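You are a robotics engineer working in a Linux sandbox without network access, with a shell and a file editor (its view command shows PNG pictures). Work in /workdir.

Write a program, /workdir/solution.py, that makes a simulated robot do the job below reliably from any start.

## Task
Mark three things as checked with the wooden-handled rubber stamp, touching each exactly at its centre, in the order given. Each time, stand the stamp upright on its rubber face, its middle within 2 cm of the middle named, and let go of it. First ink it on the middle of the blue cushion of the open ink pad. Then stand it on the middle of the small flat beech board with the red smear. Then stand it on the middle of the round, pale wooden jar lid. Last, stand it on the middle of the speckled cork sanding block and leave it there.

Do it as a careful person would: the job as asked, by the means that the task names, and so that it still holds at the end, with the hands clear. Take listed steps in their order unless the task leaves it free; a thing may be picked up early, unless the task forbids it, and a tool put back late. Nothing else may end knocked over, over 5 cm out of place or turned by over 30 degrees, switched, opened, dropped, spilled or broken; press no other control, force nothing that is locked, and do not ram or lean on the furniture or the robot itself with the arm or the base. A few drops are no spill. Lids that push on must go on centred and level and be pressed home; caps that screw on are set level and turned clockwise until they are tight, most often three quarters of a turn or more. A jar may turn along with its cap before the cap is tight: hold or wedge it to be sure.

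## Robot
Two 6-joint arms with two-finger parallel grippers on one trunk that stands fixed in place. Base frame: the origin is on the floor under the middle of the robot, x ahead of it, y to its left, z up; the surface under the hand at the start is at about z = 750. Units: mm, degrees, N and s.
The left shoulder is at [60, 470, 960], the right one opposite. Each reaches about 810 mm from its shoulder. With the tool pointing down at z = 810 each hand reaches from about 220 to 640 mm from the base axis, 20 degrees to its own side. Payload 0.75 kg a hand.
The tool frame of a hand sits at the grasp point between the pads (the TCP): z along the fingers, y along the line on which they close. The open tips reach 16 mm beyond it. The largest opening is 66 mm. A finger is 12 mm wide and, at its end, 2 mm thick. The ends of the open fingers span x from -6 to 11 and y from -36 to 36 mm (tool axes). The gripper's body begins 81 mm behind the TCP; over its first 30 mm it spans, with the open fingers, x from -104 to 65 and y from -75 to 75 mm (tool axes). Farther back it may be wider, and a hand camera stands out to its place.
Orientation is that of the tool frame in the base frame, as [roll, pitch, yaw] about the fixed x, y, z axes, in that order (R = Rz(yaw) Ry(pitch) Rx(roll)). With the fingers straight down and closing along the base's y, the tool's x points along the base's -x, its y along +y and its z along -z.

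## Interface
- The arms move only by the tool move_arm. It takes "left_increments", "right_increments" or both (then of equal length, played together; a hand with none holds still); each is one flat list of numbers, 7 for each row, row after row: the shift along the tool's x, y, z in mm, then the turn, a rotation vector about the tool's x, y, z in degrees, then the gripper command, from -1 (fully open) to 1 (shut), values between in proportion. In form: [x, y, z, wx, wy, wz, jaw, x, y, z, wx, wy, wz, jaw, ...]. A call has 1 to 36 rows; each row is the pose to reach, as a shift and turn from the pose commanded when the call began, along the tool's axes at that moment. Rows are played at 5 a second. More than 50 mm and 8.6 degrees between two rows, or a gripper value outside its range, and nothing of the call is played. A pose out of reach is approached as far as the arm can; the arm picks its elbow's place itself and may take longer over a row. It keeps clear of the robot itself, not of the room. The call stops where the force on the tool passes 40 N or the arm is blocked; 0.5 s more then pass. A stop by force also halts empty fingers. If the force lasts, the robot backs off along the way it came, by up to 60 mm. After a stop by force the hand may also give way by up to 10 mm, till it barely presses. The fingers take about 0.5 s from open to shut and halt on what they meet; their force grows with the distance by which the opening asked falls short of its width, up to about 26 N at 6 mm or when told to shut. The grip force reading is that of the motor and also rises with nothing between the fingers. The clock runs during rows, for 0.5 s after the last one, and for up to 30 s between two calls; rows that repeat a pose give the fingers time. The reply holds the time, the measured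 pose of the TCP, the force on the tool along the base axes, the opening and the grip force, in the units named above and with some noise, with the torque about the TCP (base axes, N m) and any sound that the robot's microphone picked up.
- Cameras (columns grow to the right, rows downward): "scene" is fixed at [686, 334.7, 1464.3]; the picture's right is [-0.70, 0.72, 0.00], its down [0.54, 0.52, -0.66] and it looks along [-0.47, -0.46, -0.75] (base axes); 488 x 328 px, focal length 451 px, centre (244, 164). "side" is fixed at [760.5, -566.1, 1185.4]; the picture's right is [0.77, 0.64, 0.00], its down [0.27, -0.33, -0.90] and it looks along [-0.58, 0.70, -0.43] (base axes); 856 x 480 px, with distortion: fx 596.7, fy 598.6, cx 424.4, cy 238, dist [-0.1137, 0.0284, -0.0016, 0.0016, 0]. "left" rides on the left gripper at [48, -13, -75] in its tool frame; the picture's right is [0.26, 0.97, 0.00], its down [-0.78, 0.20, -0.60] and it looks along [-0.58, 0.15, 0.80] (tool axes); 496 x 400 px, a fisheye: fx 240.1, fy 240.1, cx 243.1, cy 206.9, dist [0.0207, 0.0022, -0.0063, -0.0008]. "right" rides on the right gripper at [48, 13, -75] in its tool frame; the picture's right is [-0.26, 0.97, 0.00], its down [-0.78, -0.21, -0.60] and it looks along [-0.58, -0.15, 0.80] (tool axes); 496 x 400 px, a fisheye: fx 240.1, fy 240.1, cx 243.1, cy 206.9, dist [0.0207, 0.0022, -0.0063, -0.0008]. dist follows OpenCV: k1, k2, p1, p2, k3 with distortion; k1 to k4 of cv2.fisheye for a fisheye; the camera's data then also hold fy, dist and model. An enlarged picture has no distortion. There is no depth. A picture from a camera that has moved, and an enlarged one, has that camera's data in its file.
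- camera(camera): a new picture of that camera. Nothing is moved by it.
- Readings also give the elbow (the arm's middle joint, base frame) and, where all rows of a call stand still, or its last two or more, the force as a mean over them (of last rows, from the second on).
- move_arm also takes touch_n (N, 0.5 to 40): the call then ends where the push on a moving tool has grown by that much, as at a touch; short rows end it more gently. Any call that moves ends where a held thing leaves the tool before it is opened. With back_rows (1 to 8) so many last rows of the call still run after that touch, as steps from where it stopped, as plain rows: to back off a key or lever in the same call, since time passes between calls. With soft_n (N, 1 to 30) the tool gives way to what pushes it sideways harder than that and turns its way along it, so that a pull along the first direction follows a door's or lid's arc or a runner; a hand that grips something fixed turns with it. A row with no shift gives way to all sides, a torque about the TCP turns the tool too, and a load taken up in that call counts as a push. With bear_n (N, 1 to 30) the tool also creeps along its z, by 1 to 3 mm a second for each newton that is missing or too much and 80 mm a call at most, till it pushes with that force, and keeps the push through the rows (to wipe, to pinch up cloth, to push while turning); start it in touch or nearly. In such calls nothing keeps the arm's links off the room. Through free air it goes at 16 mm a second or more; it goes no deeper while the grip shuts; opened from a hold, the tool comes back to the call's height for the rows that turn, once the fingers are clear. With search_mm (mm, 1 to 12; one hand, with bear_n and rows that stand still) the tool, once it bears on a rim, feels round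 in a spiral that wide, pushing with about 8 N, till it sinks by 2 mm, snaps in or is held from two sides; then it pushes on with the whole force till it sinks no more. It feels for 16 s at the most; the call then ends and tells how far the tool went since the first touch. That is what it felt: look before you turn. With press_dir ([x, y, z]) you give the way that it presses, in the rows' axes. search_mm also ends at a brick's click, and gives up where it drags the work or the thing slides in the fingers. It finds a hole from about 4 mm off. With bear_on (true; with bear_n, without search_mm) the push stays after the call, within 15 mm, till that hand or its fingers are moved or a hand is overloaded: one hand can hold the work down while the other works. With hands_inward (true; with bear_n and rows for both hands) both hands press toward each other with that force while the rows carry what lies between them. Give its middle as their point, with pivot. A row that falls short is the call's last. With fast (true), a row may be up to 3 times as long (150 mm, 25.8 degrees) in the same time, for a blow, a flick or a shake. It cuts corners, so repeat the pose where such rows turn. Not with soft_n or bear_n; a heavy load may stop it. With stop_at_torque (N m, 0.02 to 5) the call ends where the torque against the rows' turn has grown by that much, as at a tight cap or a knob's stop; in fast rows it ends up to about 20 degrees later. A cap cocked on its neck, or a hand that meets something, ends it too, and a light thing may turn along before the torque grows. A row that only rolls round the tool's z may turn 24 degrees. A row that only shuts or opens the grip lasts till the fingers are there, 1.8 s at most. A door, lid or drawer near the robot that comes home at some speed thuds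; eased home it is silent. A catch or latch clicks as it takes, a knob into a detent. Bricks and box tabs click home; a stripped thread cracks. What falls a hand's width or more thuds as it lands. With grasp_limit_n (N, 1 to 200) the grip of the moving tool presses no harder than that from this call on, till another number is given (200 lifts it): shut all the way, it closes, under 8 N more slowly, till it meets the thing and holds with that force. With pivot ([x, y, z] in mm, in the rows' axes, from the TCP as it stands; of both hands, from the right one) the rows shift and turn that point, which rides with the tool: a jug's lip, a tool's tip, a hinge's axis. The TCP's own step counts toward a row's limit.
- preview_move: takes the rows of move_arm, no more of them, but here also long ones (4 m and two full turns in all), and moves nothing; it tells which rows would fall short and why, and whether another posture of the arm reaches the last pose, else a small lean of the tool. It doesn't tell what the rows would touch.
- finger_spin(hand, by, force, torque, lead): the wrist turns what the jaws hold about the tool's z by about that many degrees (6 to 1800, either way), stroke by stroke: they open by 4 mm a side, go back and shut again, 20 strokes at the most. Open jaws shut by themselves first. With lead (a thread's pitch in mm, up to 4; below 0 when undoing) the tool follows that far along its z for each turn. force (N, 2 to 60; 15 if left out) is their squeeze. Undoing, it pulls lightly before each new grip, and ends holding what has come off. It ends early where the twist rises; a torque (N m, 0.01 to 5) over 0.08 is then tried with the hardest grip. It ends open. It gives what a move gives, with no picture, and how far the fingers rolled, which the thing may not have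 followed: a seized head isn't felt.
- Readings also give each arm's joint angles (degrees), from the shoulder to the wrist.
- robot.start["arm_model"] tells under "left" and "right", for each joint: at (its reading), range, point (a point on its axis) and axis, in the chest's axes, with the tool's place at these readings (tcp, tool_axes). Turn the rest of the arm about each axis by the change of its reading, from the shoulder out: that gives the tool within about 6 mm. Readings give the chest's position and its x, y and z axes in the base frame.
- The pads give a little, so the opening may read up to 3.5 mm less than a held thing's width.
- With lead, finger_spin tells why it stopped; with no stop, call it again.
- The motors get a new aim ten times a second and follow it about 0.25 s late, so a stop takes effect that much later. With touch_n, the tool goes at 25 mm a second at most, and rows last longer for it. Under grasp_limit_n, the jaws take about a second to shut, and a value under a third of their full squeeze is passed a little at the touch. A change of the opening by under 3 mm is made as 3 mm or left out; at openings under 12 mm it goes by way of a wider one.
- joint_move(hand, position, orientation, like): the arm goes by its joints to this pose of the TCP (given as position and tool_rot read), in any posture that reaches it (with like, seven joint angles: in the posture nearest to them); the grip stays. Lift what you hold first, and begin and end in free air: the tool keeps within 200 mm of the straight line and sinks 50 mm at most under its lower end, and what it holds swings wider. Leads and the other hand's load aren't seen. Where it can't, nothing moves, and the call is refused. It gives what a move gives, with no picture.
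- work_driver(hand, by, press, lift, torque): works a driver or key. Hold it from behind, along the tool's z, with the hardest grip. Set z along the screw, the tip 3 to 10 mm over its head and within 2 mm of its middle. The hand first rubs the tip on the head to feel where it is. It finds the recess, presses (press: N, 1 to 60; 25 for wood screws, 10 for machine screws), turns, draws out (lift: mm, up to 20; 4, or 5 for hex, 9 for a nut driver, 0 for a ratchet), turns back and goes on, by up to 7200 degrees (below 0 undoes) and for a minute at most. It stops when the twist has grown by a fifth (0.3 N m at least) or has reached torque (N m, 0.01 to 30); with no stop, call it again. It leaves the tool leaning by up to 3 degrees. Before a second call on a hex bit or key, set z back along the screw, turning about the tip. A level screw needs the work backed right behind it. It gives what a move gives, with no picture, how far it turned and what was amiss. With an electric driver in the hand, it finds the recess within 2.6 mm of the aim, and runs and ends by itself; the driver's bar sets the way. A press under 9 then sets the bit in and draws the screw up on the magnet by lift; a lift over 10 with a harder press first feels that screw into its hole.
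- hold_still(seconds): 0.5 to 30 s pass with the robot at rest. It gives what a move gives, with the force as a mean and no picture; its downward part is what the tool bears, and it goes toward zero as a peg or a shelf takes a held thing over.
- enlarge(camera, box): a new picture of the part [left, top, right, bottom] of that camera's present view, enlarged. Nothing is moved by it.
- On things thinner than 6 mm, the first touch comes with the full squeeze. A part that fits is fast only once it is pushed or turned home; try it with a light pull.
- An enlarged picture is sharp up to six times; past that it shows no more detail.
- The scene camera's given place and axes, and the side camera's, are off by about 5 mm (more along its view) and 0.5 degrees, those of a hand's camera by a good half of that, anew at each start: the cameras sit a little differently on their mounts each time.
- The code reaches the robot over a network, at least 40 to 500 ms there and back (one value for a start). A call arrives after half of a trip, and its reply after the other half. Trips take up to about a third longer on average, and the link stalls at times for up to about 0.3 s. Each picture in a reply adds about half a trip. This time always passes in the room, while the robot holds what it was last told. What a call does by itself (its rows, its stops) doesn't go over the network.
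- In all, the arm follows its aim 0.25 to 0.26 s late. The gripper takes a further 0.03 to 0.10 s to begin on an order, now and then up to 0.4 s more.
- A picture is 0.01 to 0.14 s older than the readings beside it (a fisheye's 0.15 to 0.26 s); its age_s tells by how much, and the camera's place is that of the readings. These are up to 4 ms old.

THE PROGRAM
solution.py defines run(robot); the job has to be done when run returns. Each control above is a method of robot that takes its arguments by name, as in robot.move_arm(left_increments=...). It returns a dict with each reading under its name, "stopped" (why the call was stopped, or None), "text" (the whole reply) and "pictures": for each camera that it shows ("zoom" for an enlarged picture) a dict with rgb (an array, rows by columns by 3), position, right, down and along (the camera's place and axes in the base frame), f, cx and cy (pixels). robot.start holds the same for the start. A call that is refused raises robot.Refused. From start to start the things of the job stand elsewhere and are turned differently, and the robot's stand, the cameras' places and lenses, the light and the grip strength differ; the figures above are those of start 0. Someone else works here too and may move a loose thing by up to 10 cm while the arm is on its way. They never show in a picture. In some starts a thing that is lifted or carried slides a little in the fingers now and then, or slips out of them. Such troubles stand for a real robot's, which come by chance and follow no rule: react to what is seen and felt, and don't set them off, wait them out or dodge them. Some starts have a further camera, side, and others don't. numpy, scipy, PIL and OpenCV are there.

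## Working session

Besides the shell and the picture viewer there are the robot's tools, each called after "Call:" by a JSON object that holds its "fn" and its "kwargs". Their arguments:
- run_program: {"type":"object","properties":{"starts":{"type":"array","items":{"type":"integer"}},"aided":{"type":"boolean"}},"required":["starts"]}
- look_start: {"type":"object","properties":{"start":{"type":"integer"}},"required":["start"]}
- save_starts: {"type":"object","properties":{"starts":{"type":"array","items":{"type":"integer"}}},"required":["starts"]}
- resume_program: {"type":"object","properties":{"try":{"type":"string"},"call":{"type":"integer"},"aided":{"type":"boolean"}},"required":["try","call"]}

Start 0 reads:
time_s: 0.0
left_position: [343.4, 85.8, 1008.9]
left_tool_rot: [179.4, -0.6, 179.9]
left_contact_force: [1.0, -1.1, -0.4]
left_torque: [0.02, 0.02, 0.01]
left_grip_width: 66.1
left_grasp_force: 0.1
left_joint angles: [53.6, 25.0, 0.0, 64.7, 0.1, 91.2, 53.4]
left_elbow: [167.1, 325.0, 1207.1]
right_position: [386.2, -159.2, 967.0]
right_tool_rot: [-179.4, -0.6, 180.0]
right_contact_force: [0.6, 0.1, 0.2]
right_torque: [-0.04, 0.0, 0.01]
right_grip_width: 66.1
right_grasp_force: 0.1
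right_joint angles: [43.6, 20.0, 0.0, 80.5, 0.0, 80.3, 43.6]
right_elbow: [175.0, -360.9, 1221.9]
chest position: [-0.2, 0.2, 959.9]
chest axes: [[1.0, -0.0002, 0.0], [0.0002, 1.0, 0.0], [0.0, 0.0, 1.0]]
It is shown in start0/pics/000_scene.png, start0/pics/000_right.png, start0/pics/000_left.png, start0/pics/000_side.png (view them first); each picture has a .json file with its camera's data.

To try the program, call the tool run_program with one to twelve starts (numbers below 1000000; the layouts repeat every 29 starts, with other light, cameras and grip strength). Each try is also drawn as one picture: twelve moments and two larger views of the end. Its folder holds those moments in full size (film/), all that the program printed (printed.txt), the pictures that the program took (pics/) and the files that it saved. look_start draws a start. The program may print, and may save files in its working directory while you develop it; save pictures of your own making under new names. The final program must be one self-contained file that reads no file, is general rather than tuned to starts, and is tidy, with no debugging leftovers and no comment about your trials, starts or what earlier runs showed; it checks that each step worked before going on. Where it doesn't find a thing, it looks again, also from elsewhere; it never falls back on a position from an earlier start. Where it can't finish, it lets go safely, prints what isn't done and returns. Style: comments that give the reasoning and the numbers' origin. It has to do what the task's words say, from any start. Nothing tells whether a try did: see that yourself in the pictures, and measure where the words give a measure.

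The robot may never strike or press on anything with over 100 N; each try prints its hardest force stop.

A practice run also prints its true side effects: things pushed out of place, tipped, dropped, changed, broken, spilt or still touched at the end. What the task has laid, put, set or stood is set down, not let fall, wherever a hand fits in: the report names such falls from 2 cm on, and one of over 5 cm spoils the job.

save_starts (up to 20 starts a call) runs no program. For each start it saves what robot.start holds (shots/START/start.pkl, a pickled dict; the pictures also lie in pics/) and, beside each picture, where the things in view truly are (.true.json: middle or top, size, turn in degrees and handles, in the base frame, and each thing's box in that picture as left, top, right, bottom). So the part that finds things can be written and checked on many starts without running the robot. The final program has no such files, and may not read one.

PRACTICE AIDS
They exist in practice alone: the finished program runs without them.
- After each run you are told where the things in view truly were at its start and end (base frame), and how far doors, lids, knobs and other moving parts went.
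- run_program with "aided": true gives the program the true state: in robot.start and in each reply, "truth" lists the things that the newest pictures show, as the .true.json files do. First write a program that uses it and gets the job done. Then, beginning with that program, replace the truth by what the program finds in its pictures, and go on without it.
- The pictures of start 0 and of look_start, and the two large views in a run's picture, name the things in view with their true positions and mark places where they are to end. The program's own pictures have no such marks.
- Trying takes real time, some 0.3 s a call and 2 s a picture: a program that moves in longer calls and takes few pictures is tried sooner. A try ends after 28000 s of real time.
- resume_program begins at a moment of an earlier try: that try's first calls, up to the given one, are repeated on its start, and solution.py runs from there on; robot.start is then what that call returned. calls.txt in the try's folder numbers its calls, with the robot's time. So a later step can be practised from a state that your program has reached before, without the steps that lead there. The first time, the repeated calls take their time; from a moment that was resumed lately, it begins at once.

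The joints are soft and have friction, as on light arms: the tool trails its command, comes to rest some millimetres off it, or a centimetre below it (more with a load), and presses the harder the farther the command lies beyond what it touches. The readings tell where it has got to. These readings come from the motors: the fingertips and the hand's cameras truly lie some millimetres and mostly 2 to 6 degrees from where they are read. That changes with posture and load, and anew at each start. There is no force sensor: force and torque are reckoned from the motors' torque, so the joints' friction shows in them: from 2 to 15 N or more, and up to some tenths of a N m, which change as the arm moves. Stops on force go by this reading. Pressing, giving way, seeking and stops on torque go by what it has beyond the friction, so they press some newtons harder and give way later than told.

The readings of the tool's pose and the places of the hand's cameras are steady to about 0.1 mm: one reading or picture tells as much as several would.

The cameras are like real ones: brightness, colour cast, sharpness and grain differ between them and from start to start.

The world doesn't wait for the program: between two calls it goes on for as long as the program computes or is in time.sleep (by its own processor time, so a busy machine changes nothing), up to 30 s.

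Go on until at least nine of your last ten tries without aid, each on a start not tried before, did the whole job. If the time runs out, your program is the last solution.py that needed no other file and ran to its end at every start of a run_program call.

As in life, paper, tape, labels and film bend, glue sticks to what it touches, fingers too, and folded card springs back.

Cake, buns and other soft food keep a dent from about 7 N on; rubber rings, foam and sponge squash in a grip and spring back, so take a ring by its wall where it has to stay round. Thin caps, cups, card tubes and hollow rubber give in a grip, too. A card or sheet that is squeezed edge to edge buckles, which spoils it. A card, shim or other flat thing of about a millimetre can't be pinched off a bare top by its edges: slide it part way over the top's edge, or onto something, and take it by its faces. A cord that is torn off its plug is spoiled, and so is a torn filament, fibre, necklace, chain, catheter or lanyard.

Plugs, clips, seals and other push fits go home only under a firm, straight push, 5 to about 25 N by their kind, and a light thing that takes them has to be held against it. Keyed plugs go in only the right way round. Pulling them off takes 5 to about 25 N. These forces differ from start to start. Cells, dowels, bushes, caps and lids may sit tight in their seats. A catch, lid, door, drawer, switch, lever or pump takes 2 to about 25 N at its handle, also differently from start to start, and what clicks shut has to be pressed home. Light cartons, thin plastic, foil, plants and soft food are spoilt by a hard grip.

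```bash
cd /workdir; ls -laR . | head -50; cat start0/pics/*.json; nproc; python3 -c "import cv2, scipy, numpy, sys; print(cv2.__version__, scipy.__version__, numpy.__version__, sys.version)"; pip list 2>/dev/null
```

```text
.:
total 16
drwxr-xr-x  4 agent agent 4096 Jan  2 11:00 .
drwxr-xr-x 22 root  root  4096 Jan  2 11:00 ..
drwxr-xr-x  2 agent agent 4096 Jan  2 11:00 pics
drwxr-xr-x  3 agent agent 4096 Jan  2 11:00 start0

./pics:
total 8
drwxr-xr-x 2 agent agent 4096 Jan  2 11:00 .
drwxr-xr-x 4 agent agent 4096 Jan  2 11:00 ..

./start0:
total 12
drwxr-xr-x 3 agent agent 4096 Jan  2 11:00 .
drwxr-xr-x 4 agent agent 4096 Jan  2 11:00 ..
drwxr-xr-x 2 agent agent 4096 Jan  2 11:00 pics

./start0/pics:
total 1532
drwxr-xr-x 2 agent agent   4096 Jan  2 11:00 .
drwxr-xr-x 3 agent agent   4096 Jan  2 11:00 ..
-rw-r--r-- 1 agent agent    270 Jan  1  1970 000_left.json
-rw-r--r-- 1 agent agent 282231 Jan  1  1970 000_left.png
-rw-r--r-- 1 agent agent    273 Jan  1  1970 000_right.json
-rw-r--r-- 1 agent agent 332026 Jan  1  1970 000_right.png
-rw-r--r-- 1 agent agent    196 Jan  1  1970 000_scene.json
-rw-r--r-- 1 agent agent 295486 Jan  1  1970 000_scene.png
-rw-r--r-- 1 agent agent    274 Jan  1  1970 000_side.json
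-rw-r--r-- 1 agent agent 623430 Jan  1  1970 000_side.png
{"position": [297.0, 73.2, 1084.8], "right": [-0.2549, 0.9669, 0.013], "down": [0.7823, 0.1983, 0.5904], "along": [0.5683, 0.1607, -0.807], "f": 240.1, "cx": 243.1, "cy": 206.9, "fy": 240.1, "dist": [0.0207, 0.0022, -0.0063, -0.0008], "model": "fisheye", "age_s": 0.205}{"position": [338.1, -145.6, 1040.8], "right": [0.2545, 0.967, -0.0126], "down": [0.7819, -0.1981, 0.591], "along": [0.5691, -0.1602, -0.8065], "f": 240.1, "cx": 243.1, "cy": 206.9, "fy": 240.1, "dist": [0.0207, 0.0022, -0.0063, -0.0008], "model": "fisheye", "age_s": 0.26}{"position": [686.0, 334.7, 1464.3], "right": [-0.6968, 0.7173, 0.0], "down": [0.5376, 0.5222, -0.6621], "along": [-0.4749, -0.4613, -0.7494], "f": 450.6, "cx": 244.0, "cy": 164.0, "age_s": 0.112}{"position": [760.5, -566.1, 1185.4], "right": [0.7703, 0.6377, 0.0], "down": [0.2735, -0.3304, -0.9033], "along": [-0.576, 0.6959, -0.4289], "f": 596.7, "cx": 424.4, "cy": 238.0, "fy": 598.6, "dist": [-0.1137, 0.0284, -0.0016, 0.0016, 0], "model": "radial", "age_s": 0.111}2
4.12.0 1.16.1 2.3.5 3.13.15 (main, Aug  5 2026, 12:25:43) [GCC 15.3.0]
```

View /workdir/start0/pics/000_scene.png

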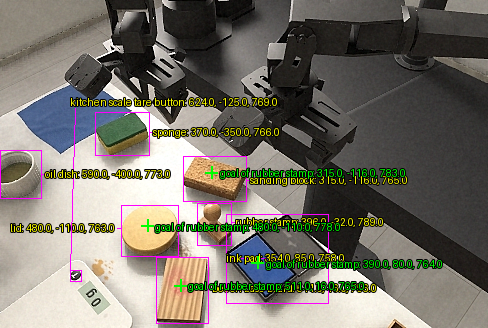

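View /workdir/start0/pics/000_side.png

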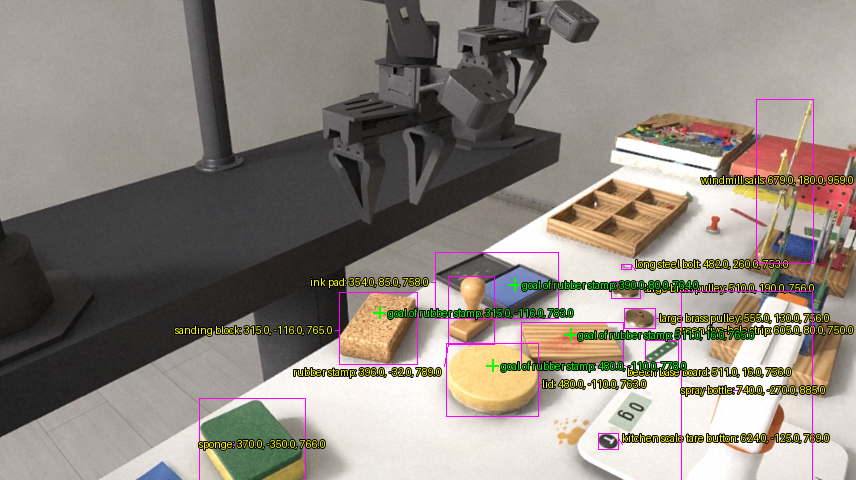

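View /workdir/start0/pics/000_left.png

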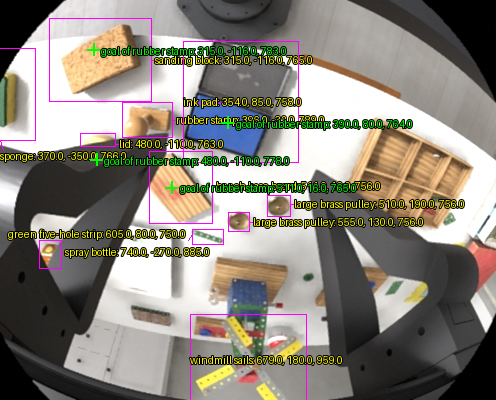

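View /workdir/start0/pics/000_right.png

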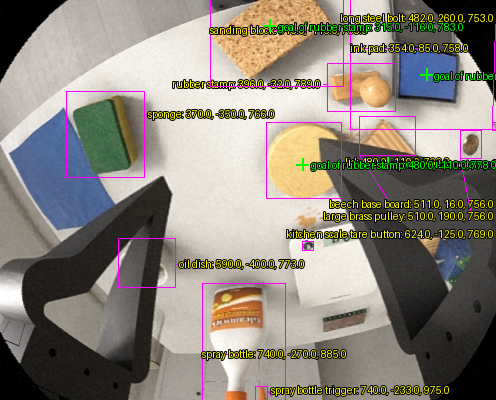

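Call:
{"fn": "save_starts", "kwargs": {"starts": [0,1,2,3,4,5,6,7,8,9,10,11,12,13,14,15,16,17,18,19]}}

```text
shots/0: start.pkl, pics/000_scene.true.json, pics/000_right.true.json, pics/000_left.true.json, pics/000_side.true.json
shots/1: start.pkl, pics/000_scene.true.json, pics/000_right.true.json, pics/000_left.true.json, pics/000_side.true.json
shots/2: start.pkl, pics/000_scene.true.json, pics/000_right.true.json, pics/000_left.true.json, pics/000_side.true.json
shots/3: start.pkl, pics/000_scene.true.json, pics/000_right.true.json, pics/000_left.true.json, pics/000_side.true.json
shots/4: start.pkl, pics/000_scene.true.json, pics/000_right.true.json, pics/000_left.true.json, pics/000_side.true.json
shots/5: start.pkl, pics/000_scene.true.json, pics/000_right.true.json, pics/000_left.true.json, pics/000_side.true.json
shots/6: start.pkl, pics/000_scene.true.json, pics/000_right.true.json, pics/000_left.true.json, pics/000_side.true.json
shots/7: start.pkl, pics/000_scene.true.json, pics/000_right.true.json, pics/000_left.true.json, pics/000_side.true.json
shots/8: start.pkl, pics/000_scene.true.json, pics/000_right.true.json, pics/000_left.true.json, pics/000_side.true.json
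shots/9: start.pkl, pics/000_scene.true.json, pics/000_right.true.json, pics/000_left.true.json, pics/000_side.true.json
shots/10: start.pkl, pics/000_scene.true.json, pics/000_right.true.json, pics/000_left.true.json, pics/000_side.true.json
shots/11: start.pkl, pics/000_scene.true.json, pics/000_right.true.json, pics/000_left.true.json, pics/000_side.true.json
shots/12: start.pkl, pics/000_scene.true.json, pics/000_right.true.json, pics/000_left.true.json, pics/000_side.true.json
shots/13: start.pkl, pics/000_scene.true.json, pics/000_right.true.json, pics/000_left.true.json, pics/000_side.true.json
shots/14: start.pkl, pics/000_scene.true.json, pics/000_right.true.json, pics/000_left.true.json, pics/000_side.true.json
shots/15: start.pkl, pics/000_scene.true.json, pics/000_right.true.json, pics/000_left.true.json, pics/000_side.true.json
shots/16: start.pkl, pics/000_scene.true.json, pics/000_right.true.json, pics/000_left.true.json, pics/000_side.true.json
shots/17: start.pkl, pics/000_scene.true.json, pics/000_right.true.json, pics/000_left.true.json, pics/000_side.true.json
shots/18: start.pkl, pics/000_scene.true.json, pics/000_right.true.json, pics/000_left.true.json, pics/000_side.true.json
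shots/19: start.pkl, pics/000_scene.true.json, pics/000_right.true.json, pics/000_left.true.json, pics/000_side.true.json
```

```bash
cd /workdir; ls -R shots/0; for f in shots/0/pics/*.true.json; do echo $f; cat $f; echo; done; python3 -c "
import pickle
d=pickle.load(open('shots/0/start.pkl','rb'))
for k,v in d.items():
    if k=='pictures':
        for c,p in v.items(): print(c,{a:(b if a!='rgb' else b.shape) for a,b in p.items()})
    else: print(k,v)
"
```

```text
shots/0:
pics
start.pkl

shots/0/pics:
000_left.json
000_left.png
000_left.true.json
000_right.json
000_right.png
000_right.true.json
000_scene.json
000_scene.png
000_scene.true.json
000_side.json
000_side.png
000_side.true.json
shots/0/pics/000_left.true.json
{"time_s": 0.0, "things": [{"name": "rubber stamp", "centre": [396.0, -32.0, 789.0], "size": [62.0, 32.0, 78.0], "yaw": -90.0, "tilt": 0, "foot_top_z": [750.0, 828.0], "handles": [[396.0, -32.0, 811.0]], "box": [122, 102, 172, 137]}, {"name": "ink pad", "top": [390.0, 80.0, 764.0], "size": [96.0, 58.0], "yaw": 82.0}, {"name": "beech base board", "centre": [511.0, 16.0, 756.0], "size": [110.0, 70.0, 12.0], "yaw": -138.0, "tilt": 0, "foot_top_z": [750.0, 762.0], "box": [149, 151, 212, 223]}, {"name": "lid", "centre": [480.0, -110.0, 763.0], "size": [100.0, 100.0, 25.0], "yaw": -90.0, "tilt": 0, "foot_top_z": [750.0, 775.0], "box": [80, 133, 115, 146]}, {"name": "sanding block", "centre": [315.0, -116.0, 765.0], "size": [110.0, 62.0, 30.0], "yaw": -66.0, "tilt": 0, "foot_top_z": [750.0, 780.0], "box": [49, 18, 151, 101]}, {"name": "ink pad", "centre": [354.0, 85.0, 758.0], "size": [110.0, 144.0, 16.0], "yaw": 82.0, "tilt": 0, "foot_top_z": [750.0, 766.0], "box": [183, 41, 298, 162]}, {"name": "sponge", "centre": [370.0, -350.0, 766.0], "corners": [[419.0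, -328.0, 753.0], [331.0, -313.0, 753.0], [321.0, -372.0, 767.0], [409.0, -387.0, 779.0]], "top_z": 782.0, "box": [-28, 48, 35, 140]}, {"name": "kitchen scale tare button", "centre": [624.0, -125.0, 769.0], "handles": [[624.0, -125.0, 771.0]], "moves": "slides", "axis": [0.0, 0.0, -1.0], "now": -0.0, "shut_open": [0.0, 2.0]}, {"name": "large brass pulley", "centre": [510.0, 190.0, 756.0], "size": [38.0, 38.0, 12.0], "yaw": -82.0, "tilt": 0, "foot_top_z": [750.0, 762.0], "box": [267, 195, 290, 216]}, {"name": "large brass pulley", "centre": [555.0, 130.0, 756.0], "size": [38.0, 38.0, 12.0], "yaw": -104.0, "tilt": 0, "foot_top_z": [750.0, 762.0], "box": [228, 212, 249, 231]}, {"name": "long steel bolt", "centre": [482.0, 260.0, 753.0], "size": [15.0, 6.0, 6.0], "yaw": 50.0, "tilt": 5, "foot_top_z": [749.0, 756.0]}, {"name": "windmill sails", "centre": [679.0, 180.0, 959.0], "moves": "turns", "axis": [1.0, 0.0, 0.0], "pivot": [678.0, 180.0, 959.0], "now": -0.0, "shut_open": [0.0, 360.0], "box": [190, 314, 306, 403]}, {"name": "spray bottle trigger", "centre": [740.0, -233.0, 975.0], "handles": [[740.0, -227.0, 970.0]], "moves": "turns", "axis": [-1.0, 0.0, 0.0], "pivot": [740.0, -238.0, 998.0], "now": -0.0, "shut_open": [0.0, 20.0]}, {"name": "green five-hole strip", "centre": [605.0, 80.0, 750.0], "size": [63.0, 13.0, 1.0], "yaw": -102.0, "tilt": 0, "foot_top_z": [750.0, 751.0], "box": [192, 229, 223, 244]}, {"name": "oil dish", "centre": [590.0, -400.0, 773.0], "size": [90.0, 88.0, 46.0], "yaw": -90.0, "tilt": 0, "foot_top_z": [750.0, 796.0]}, {"name": "spray bottle", "centre": [740.0, -270.0, 885.0], "size": [111.0, 58.0, 270.0], "yaw": -90.0, "tilt": 0, "foot_top_z": [750.0, 1020.0], "box": [39, 240, 61, 268]}]}
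shots/0/pics/000_right.true.json
{"time_s": 0.0, "things": [{"name": "rubber stamp", "centre": [396.0, -32.0, 789.0], "size": [62.0, 32.0, 78.0], "yaw": -90.0, "tilt": 0, "foot_top_z": [750.0, 828.0], "handles": [[396.0, -32.0, 811.0]], "box": [327, 63, 395, 111]}, {"name": "ink pad", "top": [390.0, 80.0, 764.0], "size": [96.0, 58.0], "yaw": 82.0}, {"name": "beech base board", "centre": [511.0, 16.0, 756.0], "size": [110.0, 70.0, 12.0], "yaw": -138.0, "tilt": 0, "foot_top_z": [750.0, 762.0], "box": [359, 116, 415, 155]}, {"name": "lid", "centre": [480.0, -110.0, 763.0], "size": [100.0, 100.0, 25.0], "yaw": -90.0, "tilt": 0, "foot_top_z": [750.0, 775.0], "box": [266, 122, 341, 198]}, {"name": "sanding block", "centre": [315.0, -116.0, 765.0], "size": [110.0, 62.0, 30.0], "yaw": -66.0, "tilt": 0, "foot_top_z": [750.0, 780.0], "box": [210, -24, 343, 86]}, {"name": "ink pad", "centre": [354.0, 85.0, 758.0], "size": [110.0, 144.0, 16.0], "yaw": 82.0, "tilt": 0, "foot_top_z": [750.0, 766.0], "box": [350, -36, 497, 129]}, {"name": "sponge", "centre": [370.0, -350.0, 766.0], "corners": [[419.0, -328.0, 753.0], [331.0, -313.0, 753.0], [321.0, -372.0, 767.0], [409.0, -387.0, 779.0]], "top_z": 782.0, "box": [66, 91, 144, 177]}, {"name": "kitchen scale tare button", "centre": [624.0, -125.0, 769.0], "handles": [[624.0, -125.0, 771.0]], "moves": "slides", "axis": [0.0, 0.0, -1.0], "now": -0.0, "shut_open": [0.0, 2.0], "box": [302, 241, 313, 250]}, {"name": "large brass pulley", "centre": [510.0, 190.0, 756.0], "size": [38.0, 38.0, 12.0], "yaw": -82.0, "tilt": 0, "foot_top_z": [750.0, 762.0], "box": [460, 130, 481, 158]}, {"name": "large brass pulley", "centre": [555.0, 130.0, 756.0], "size": [38.0, 38.0, 12.0], "yaw": -104.0, "tilt": 0, "foot_top_z": [750.0, 762.0]}, {"name": "long steel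 bolt", "centre": [482.0, 260.0, 753.0], "size": [15.0, 6.0, 6.0], "yaw": 50.0, "tilt": 5, "foot_top_z": [749.0, 756.0], "box": [492, 122, 498, 130]}, {"name": "windmill sails", "centre": [679.0, 180.0, 959.0], "moves": "turns", "axis": [1.0, 0.0, 0.0], "pivot": [678.0, 180.0, 959.0], "now": -0.0, "shut_open": [0.0, 360.0]}, {"name": "spray bottle trigger", "centre": [740.0, -233.0, 975.0], "handles": [[740.0, -227.0, 970.0]], "moves": "turns", "axis": [-1.0, 0.0, 0.0], "pivot": [740.0, -238.0, 998.0], "now": -0.0, "shut_open": [0.0, 20.0], "box": [255, 386, 267, 415]}, {"name": "green five-hole strip", "centre": [605.0, 80.0, 750.0], "size": [63.0, 13.0, 1.0], "yaw": -102.0, "tilt": 0, "foot_top_z": [750.0, 751.0]}, {"name": "oil dish", "centre": [590.0, -400.0, 773.0], "size": [90.0, 88.0, 46.0], "yaw": -90.0, "tilt": 0, "foot_top_z": [750.0, 796.0], "box": [118, 238, 175, 287]}, {"name": "spray bottle", "centre": [740.0, -270.0, 885.0], "size": [111.0, 58.0, 270.0], "yaw": -90.0, "tilt": 0, "foot_top_z": [750.0, 1020.0], "box": [202, 283, 285, 429]}]}
shots/0/pics/000_scene.true.json
{"time_s": 0.0, "things": [{"name": "rubber stamp", "centre": [396.0, -32.0, 789.0], "size": [62.0, 32.0, 78.0], "yaw": -90.0, "tilt": 0, "foot_top_z": [750.0, 828.0], "handles": [[396.0, -32.0, 811.0]], "box": [197, 203, 231, 245]}, {"name": "ink pad", "top": [390.0, 80.0, 764.0], "size": [96.0, 58.0], "yaw": 82.0}, {"name": "beech base board", "centre": [511.0, 16.0, 756.0], "size": [110.0, 70.0, 12.0], "yaw": -138.0, "tilt": 0, "foot_top_z": [750.0, 762.0], "box": [156, 257, 208, 323]}, {"name": "lid", "centre": [480.0, -110.0, 763.0], "size": [100.0, 100.0, 25.0], "yaw": -90.0, "tilt": 0, "foot_top_z": [750.0, 775.0], "box": [121, 205, 178, 256]}, {"name": "sanding block", "centre": [315.0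, -116.0, 765.0], "size": [110.0, 62.0, 30.0], "yaw": -66.0, "tilt": 0, "foot_top_z": [750.0, 780.0], "box": [183, 156, 246, 201]}, {"name": "ink pad", "centre": [354.0, 85.0, 758.0], "size": [110.0, 144.0, 16.0], "yaw": 82.0, "tilt": 0, "foot_top_z": [750.0, 766.0], "box": [226, 214, 328, 303]}, {"name": "sponge", "centre": [370.0, -350.0, 766.0], "corners": [[419.0, -328.0, 753.0], [331.0, -313.0, 753.0], [321.0, -372.0, 767.0], [409.0, -387.0, 779.0]], "top_z": 782.0, "box": [95, 112, 149, 155]}, {"name": "kitchen scale tare button", "centre": [624.0, -125.0, 769.0], "handles": [[624.0, -125.0, 771.0]], "moves": "slides", "axis": [0.0, 0.0, -1.0], "now": -0.0, "shut_open": [0.0, 2.0], "box": [70, 270, 81, 281]}, {"name": "large brass pulley", "centre": [510.0, 190.0, 756.0], "size": [38.0, 38.0, 12.0], "yaw": -82.0, "tilt": 0, "foot_top_z": [750.0, 762.0]}, {"name": "large brass pulley", "centre": [555.0, 130.0, 756.0], "size": [38.0, 38.0, 12.0], "yaw": -104.0, "tilt": 0, "foot_top_z": [750.0, 762.0]}, {"name": "long steel bolt", "centre": [482.0, 260.0, 753.0], "size": [15.0, 6.0, 6.0], "yaw": 50.0, "tilt": 5, "foot_top_z": [749.0, 756.0]}, {"name": "windmill sails", "centre": [679.0, 180.0, 959.0], "moves": "turns", "axis": [1.0, 0.0, 0.0], "pivot": [678.0, 180.0, 959.0], "now": -0.0, "shut_open": [0.0, 360.0]}, {"name": "spray bottle trigger", "centre": [740.0, -233.0, 975.0], "handles": [[740.0, -227.0, 970.0]], "moves": "turns", "axis": [-1.0, 0.0, 0.0], "pivot": [740.0, -238.0, 998.0], "now": -0.0, "shut_open": [0.0, 20.0]}, {"name": "green five-hole strip", "centre": [605.0, 80.0, 750.0], "size": [63.0, 13.0, 1.0], "yaw": -102.0, "tilt": 0, "foot_top_z": [750.0, 751.0]}, {"name": "oil dish", "centre": [590.0, -400.0, 773.0], "size": [90.0, 88.0, 46.0], "yaw":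 -90.0, "tilt": 0, "foot_top_z": [750.0, 796.0], "box": [0, 150, 41, 198]}, {"name": "spray bottle", "centre": [740.0, -270.0, 885.0], "size": [111.0, 58.0, 270.0], "yaw": -90.0, "tilt": 0, "foot_top_z": [750.0, 1020.0]}]}
shots/0/pics/000_side.true.json
{"time_s": 0.0, "things": [{"name": "rubber stamp", "centre": [396.0, -32.0, 789.0], "size": [62.0, 32.0, 78.0], "yaw": -90.0, "tilt": 0, "foot_top_z": [750.0, 828.0], "handles": [[396.0, -32.0, 811.0]], "box": [448, 276, 494, 344]}, {"name": "ink pad", "top": [390.0, 80.0, 764.0], "size": [96.0, 58.0], "yaw": 82.0}, {"name": "beech base board", "centre": [511.0, 16.0, 756.0], "size": [110.0, 70.0, 12.0], "yaw": -138.0, "tilt": 0, "foot_top_z": [750.0, 762.0], "box": [521, 322, 623, 365]}, {"name": "lid", "centre": [480.0, -110.0, 763.0], "size": [100.0, 100.0, 25.0], "yaw": -90.0, "tilt": 0, "foot_top_z": [750.0, 775.0], "box": [446, 343, 538, 416]}, {"name": "sanding block", "centre": [315.0, -116.0, 765.0], "size": [110.0, 62.0, 30.0], "yaw": -66.0, "tilt": 0, "foot_top_z": [750.0, 780.0], "box": [339, 292, 417, 364]}, {"name": "ink pad", "centre": [354.0, 85.0, 758.0], "size": [110.0, 144.0, 16.0], "yaw": 82.0, "tilt": 0, "foot_top_z": [750.0, 766.0], "box": [435, 252, 558, 318]}, {"name": "sponge", "centre": [370.0, -350.0, 766.0], "corners": [[419.0, -328.0, 753.0], [331.0, -313.0, 753.0], [321.0, -372.0, 767.0], [409.0, -387.0, 779.0]], "top_z": 782.0, "box": [199, 398, 305, 496]}, {"name": "kitchen scale tare button", "centre": [624.0, -125.0, 769.0], "handles": [[624.0, -125.0, 771.0]], "moves": "slides", "axis": [0.0, 0.0, -1.0], "now": -0.0, "shut_open": [0.0, 2.0], "box": [598, 433, 618, 449]}, {"name": "large brass pulley", "centre": [510.0, 190.0, 756.0], "size": [38.0, 38.0, 12.0], "yaw": -82.0, "tilt": 0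, "foot_top_z": [750.0, 762.0], "box": [611, 281, 640, 298]}, {"name": "large brass pulley", "centre": [555.0, 130.0, 756.0], "size": [38.0, 38.0, 12.0], "yaw": -104.0, "tilt": 0, "foot_top_z": [750.0, 762.0], "box": [624, 308, 655, 328]}, {"name": "long steel bolt", "centre": [482.0, 260.0, 753.0], "size": [15.0, 6.0, 6.0], "yaw": 50.0, "tilt": 5, "foot_top_z": [749.0, 756.0], "box": [621, 264, 631, 269]}, {"name": "windmill sails", "centre": [679.0, 180.0, 959.0], "moves": "turns", "axis": [1.0, 0.0, 0.0], "pivot": [678.0, 180.0, 959.0], "now": -0.0, "shut_open": [0.0, 360.0], "box": [756, 99, 813, 263]}, {"name": "spray bottle trigger", "centre": [740.0, -233.0, 975.0], "handles": [[740.0, -227.0, 970.0]], "moves": "turns", "axis": [-1.0, 0.0, 0.0], "pivot": [740.0, -238.0, 998.0], "now": -0.0, "shut_open": [0.0, 20.0]}, {"name": "green five-hole strip", "centre": [605.0, 80.0, 750.0], "size": [63.0, 13.0, 1.0], "yaw": -102.0, "tilt": 0, "foot_top_z": [750.0, 751.0], "box": [645, 340, 678, 362]}, {"name": "oil dish", "centre": [590.0, -400.0, 773.0], "size": [90.0, 88.0, 46.0], "yaw": -90.0, "tilt": 0, "foot_top_z": [750.0, 796.0]}, {"name": "spray bottle", "centre": [740.0, -270.0, 885.0], "size": [111.0, 58.0, 270.0], "yaw": -90.0, "tilt": 0, "foot_top_z": [750.0, 1020.0], "box": [681, 291, 812, 493]}]}
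stopped None
text time_s: 0.0
left_position: [343.4, 85.8, 1008.9]
left_tool_rot: [179.4, -0.6, 179.9]
left_contact_force: [1.0, -1.1, -0.4]
left_torque: [0.02, 0.02, 0.01]
left_grip_width: 66.1
left_grasp_force: 0.1
left_joint angles: [53.6, 25.0, 0.0, 64.7, 0.1, 91.2, 53.4]
left_elbow: [167.1, 325.0, 1207.1]
right_position: [386.2, -159.2, 967.0]
right_tool_rot: [-179.4, -0.6, 180.0]
right_contact_force: [0.6, 0.1, 0.2]
right_torque: [-0.04, 0.0, 0.01]
right_grip_width: 66.1
right_grasp_force: 0.1
right_joint angles: [43.6, 20.0, 0.0, 80.5, 0.0, 80.3, 43.6]
right_elbow: [175.0, -360.9, 1221.9]
chest position: [-0.2, 0.2, 959.9]
chest axes: [[1.0, -0.0002, 0.0], [0.0002, 1.0, 0.0], [0.0, 0.0, 1.0]]
time_s 0.0
left_position [343.4, 85.8, 1008.9]
left_tool_rot [179.4, -0.6, 179.9]
left_contact_force [1.0, -1.1, -0.4]
left_torque [0.02, 0.02, 0.01]
left_grip_width 66.1
left_grasp_force 0.1
left_joint angles [53.6, 25.0, 0.0, 64.7, 0.1, 91.2, 53.4]
left_elbow [167.1, 325.0, 1207.1]
right_position [386.2, -159.2, 967.0]
right_tool_rot [-179.4, -0.6, 180.0]
right_contact_force [0.6, 0.1, 0.2]
right_torque [-0.04, 0.0, 0.01]
right_grip_width 66.1
right_grasp_force 0.1
right_joint angles [43.6, 20.0, 0.0, 80.5, 0.0, 80.3, 43.6]
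right_elbow [175.0, -360.9, 1221.9]
chest position [-0.2, 0.2, 959.9]
chest axes [[1.0, -0.0002, 0.0], [0.0002, 1.0, 0.0], [0.0, 0.0, 1.0]]
scene {'position': array([ 686. ,  334.7, 1464.3]), 'right': array([-0.6968,  0.7173,  0.    ]), 'down': array([ 0.5376,  0.5222, -0.6621]), 'along': array([-0.4749, -0.4613, -0.7494]), 'f': 450.6, 'cx': 244.0, 'cy': 164.0, 'age_s': 0.112, 'rgb': (328, 488, 3)}
right {'position': array([ 338.1, -145.6, 1040.8]), 'right': array([ 0.2545,  0.967 , -0.0126]), 'down': array([ 0.7819, -0.1981,  0.591 ]), 'along': array([ 0.5691, -0.1602, -0.8065]), 'f': 240.1, 'cx': 243.1, 'cy': 206.9, 'fy': 240.1, 'dist': array([ 0.0207,  0.0022, -0.0063, -0.0008]), 'model': 'fisheye', 'age_s': 0.26, 'rgb': (400, 496, 3)}
left {'position': array([ 297. ,   73.2, 1084.8]), 'right': array([-0.2549,  0.9669,  0.013 ]), 'down': array([0.7823, 0.1983, 0.5904]), 'along': array([ 0.5683,  0.1607, -0.807 ]), 'f': 240.1, 'cx': 243.1, 'cy': 206.9, 'fy': 240.1, 'dist': array([ 0.0207,  0.0022, -0.0063, -0.0008]), 'model': 'fisheye', 'age_s': 0.205, 'rgb': (400, 496, 3)}
side {'position': array([ 760.5, -566.1, 1185.4]), 'right': array([0.7703, 0.6377, 0.    ]), 'down': array([ 0.2735, -0.3304, -0.9033]), 'along': array([-0.576 ,  0.6959, -0.4289]), 'f': 596.7, 'cx': 424.4, 'cy': 238.0, 'fy': 598.6, 'dist': array([-0.1137,  0.0284, -0.0016,  0.0016,  0.    ]), 'model': 'radial', 'age_s': 0.111, 'rgb': (480, 856, 3)}
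arm_model {'left': {'at': [53.55, 24.97, 0.0, 64.71, 0.13, 91.22, 53.41], 'range': [[-175.0, 175.0], [-104.0, 70.0], [0.0, 0.0], [2.0, 178.0], [-175.0, 175.0], [-105.0, 126.0], [-175.0, 175.0]], 'point': [[60.0, 470.0, -48.0], [60.0, 470.0, 0.0], [60.0, 470.0, 0.0], [167.3, 324.7, 246.8], [286.1, 163.8, 247.9], [345.5, 83.4, 248.5], [344.4, 84.6, 143.8]], 'axis': [[0.0, 0.0, -1.0], [0.8044, 0.5941, 0.0], [0.0, 0.0, 0.0], [0.8044, 0.5941, 0.0], [-0.5941, 0.8044, -0.0056], [0.8044, 0.5941, -0.0022], [0.0111, -0.0114, 0.9999]], 'slides': [False, False, False, False, False, False, False], 'tcp': [343.4, 85.7, 48.8], 'tool_axes': [[-0.9999, 0.0016, 0.0103], [0.0017, 0.9999, 0.0113], [-0.0103, 0.0114, -0.9999]]}, 'right': {'at': [43.63, 19.97, 0.0, 80.54, 0.0, 80.32, 43.55], 'range': [[-175.0, 175.0], [-104.0, 70.0], [0.0, 0.0], [2.0, 178.0], [-175.0, 175.0], [-105.0, 126.0], [-175.0, 175.0]], 'point': [[60.0, -470.0, -48.1], [60.0, -470.0, 0.0], [60.0, -470.0, 0.0], [174.7, -360.7, 261.6], [317.0, -225.0, 225.1], [388.2, -157.2, 206.9], [387.1, -158.2, 102.2]], 'axis': [[0.0, 0.0, 1.0], [-0.69, 0.7238, 0.0], [0.0, 0.0, 0.0], [-0.69, 0.7238, 0.0], [0.7117, 0.6784, -0.1824], [-0.69, 0.7238, 0.0], [-0.0105, -0.01, -0.9999]], 'slides': [False, False, False, False, False, False, False], 'tcp': [386.2, -159.2, 7.2], 'tool_axes': [[-1.0, -0.0005, 0.0097], [-0.0006, 1.0, -0.01], [-0.0097, -0.01, -0.9999]]}}
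```

Call:
{"fn": "save_starts", "kwargs": {"starts": [20,21,22,23,24,25,26,27,28,29,30,31,32,33,34,35,36,37,38,39]}}

```text
shots/20: start.pkl, pics/000_scene.true.json, pics/000_right.true.json, pics/000_left.true.json, pics/000_side.true.json
shots/21: start.pkl, pics/000_scene.true.json, pics/000_right.true.json, pics/000_left.true.json, pics/000_side.true.json
shots/22: start.pkl, pics/000_scene.true.json, pics/000_right.true.json, pics/000_left.true.json, pics/000_side.true.json
shots/23: start.pkl, pics/000_scene.true.json, pics/000_right.true.json, pics/000_left.true.json, pics/000_side.true.json
shots/24: start.pkl, pics/000_scene.true.json, pics/000_right.true.json, pics/000_left.true.json, pics/000_side.true.json
shots/25: start.pkl, pics/000_scene.true.json, pics/000_right.true.json, pics/000_left.true.json, pics/000_side.true.json
shots/26: start.pkl, pics/000_scene.true.json, pics/000_right.true.json, pics/000_left.true.json, pics/000_side.true.json
shots/27: start.pkl, pics/000_scene.true.json, pics/000_right.true.json, pics/000_left.true.json, pics/000_side.true.json
shots/28: start.pkl, pics/000_scene.true.json, pics/000_right.true.json, pics/000_left.true.json, pics/000_side.true.json
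shots/29: start.pkl, pics/000_scene.true.json, pics/000_right.true.json, pics/000_left.true.json, pics/000_side.true.json
shots/30: start.pkl, pics/000_scene.true.json, pics/000_right.true.json, pics/000_left.true.json, pics/000_side.true.json
shots/31: start.pkl, pics/000_scene.true.json, pics/000_right.true.json, pics/000_left.true.json, pics/000_side.true.json
shots/32: start.pkl, pics/000_scene.true.json, pics/000_right.true.json, pics/000_left.true.json, pics/000_side.true.json
shots/33: start.pkl, pics/000_scene.true.json, pics/000_right.true.json, pics/000_left.true.json, pics/000_side.true.json
shots/34: start.pkl, pics/000_scene.true.json, pics/000_right.true.json, pics/000_left.true.json, pics/000_side.true.json
shots/35: start.pkl, pics/000_scene.true.json, pics/000_right.true.json, pics/000_left.true.json, pics/000_side.true.json
shots/36: start.pkl, pics/000_scene.true.json, pics/000_right.true.json, pics/000_left.true.json, pics/000_side.true.json
shots/37: start.pkl, pics/000_scene.true.json, pics/000_right.true.json, pics/000_left.true.json, pics/000_side.true.json
shots/38: start.pkl, pics/000_scene.true.json, pics/000_right.true.json, pics/000_left.true.json, pics/000_side.true.json
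shots/39: start.pkl, pics/000_scene.true.json, pics/000_right.true.json, pics/000_left.true.json, pics/000_side.true.json
```

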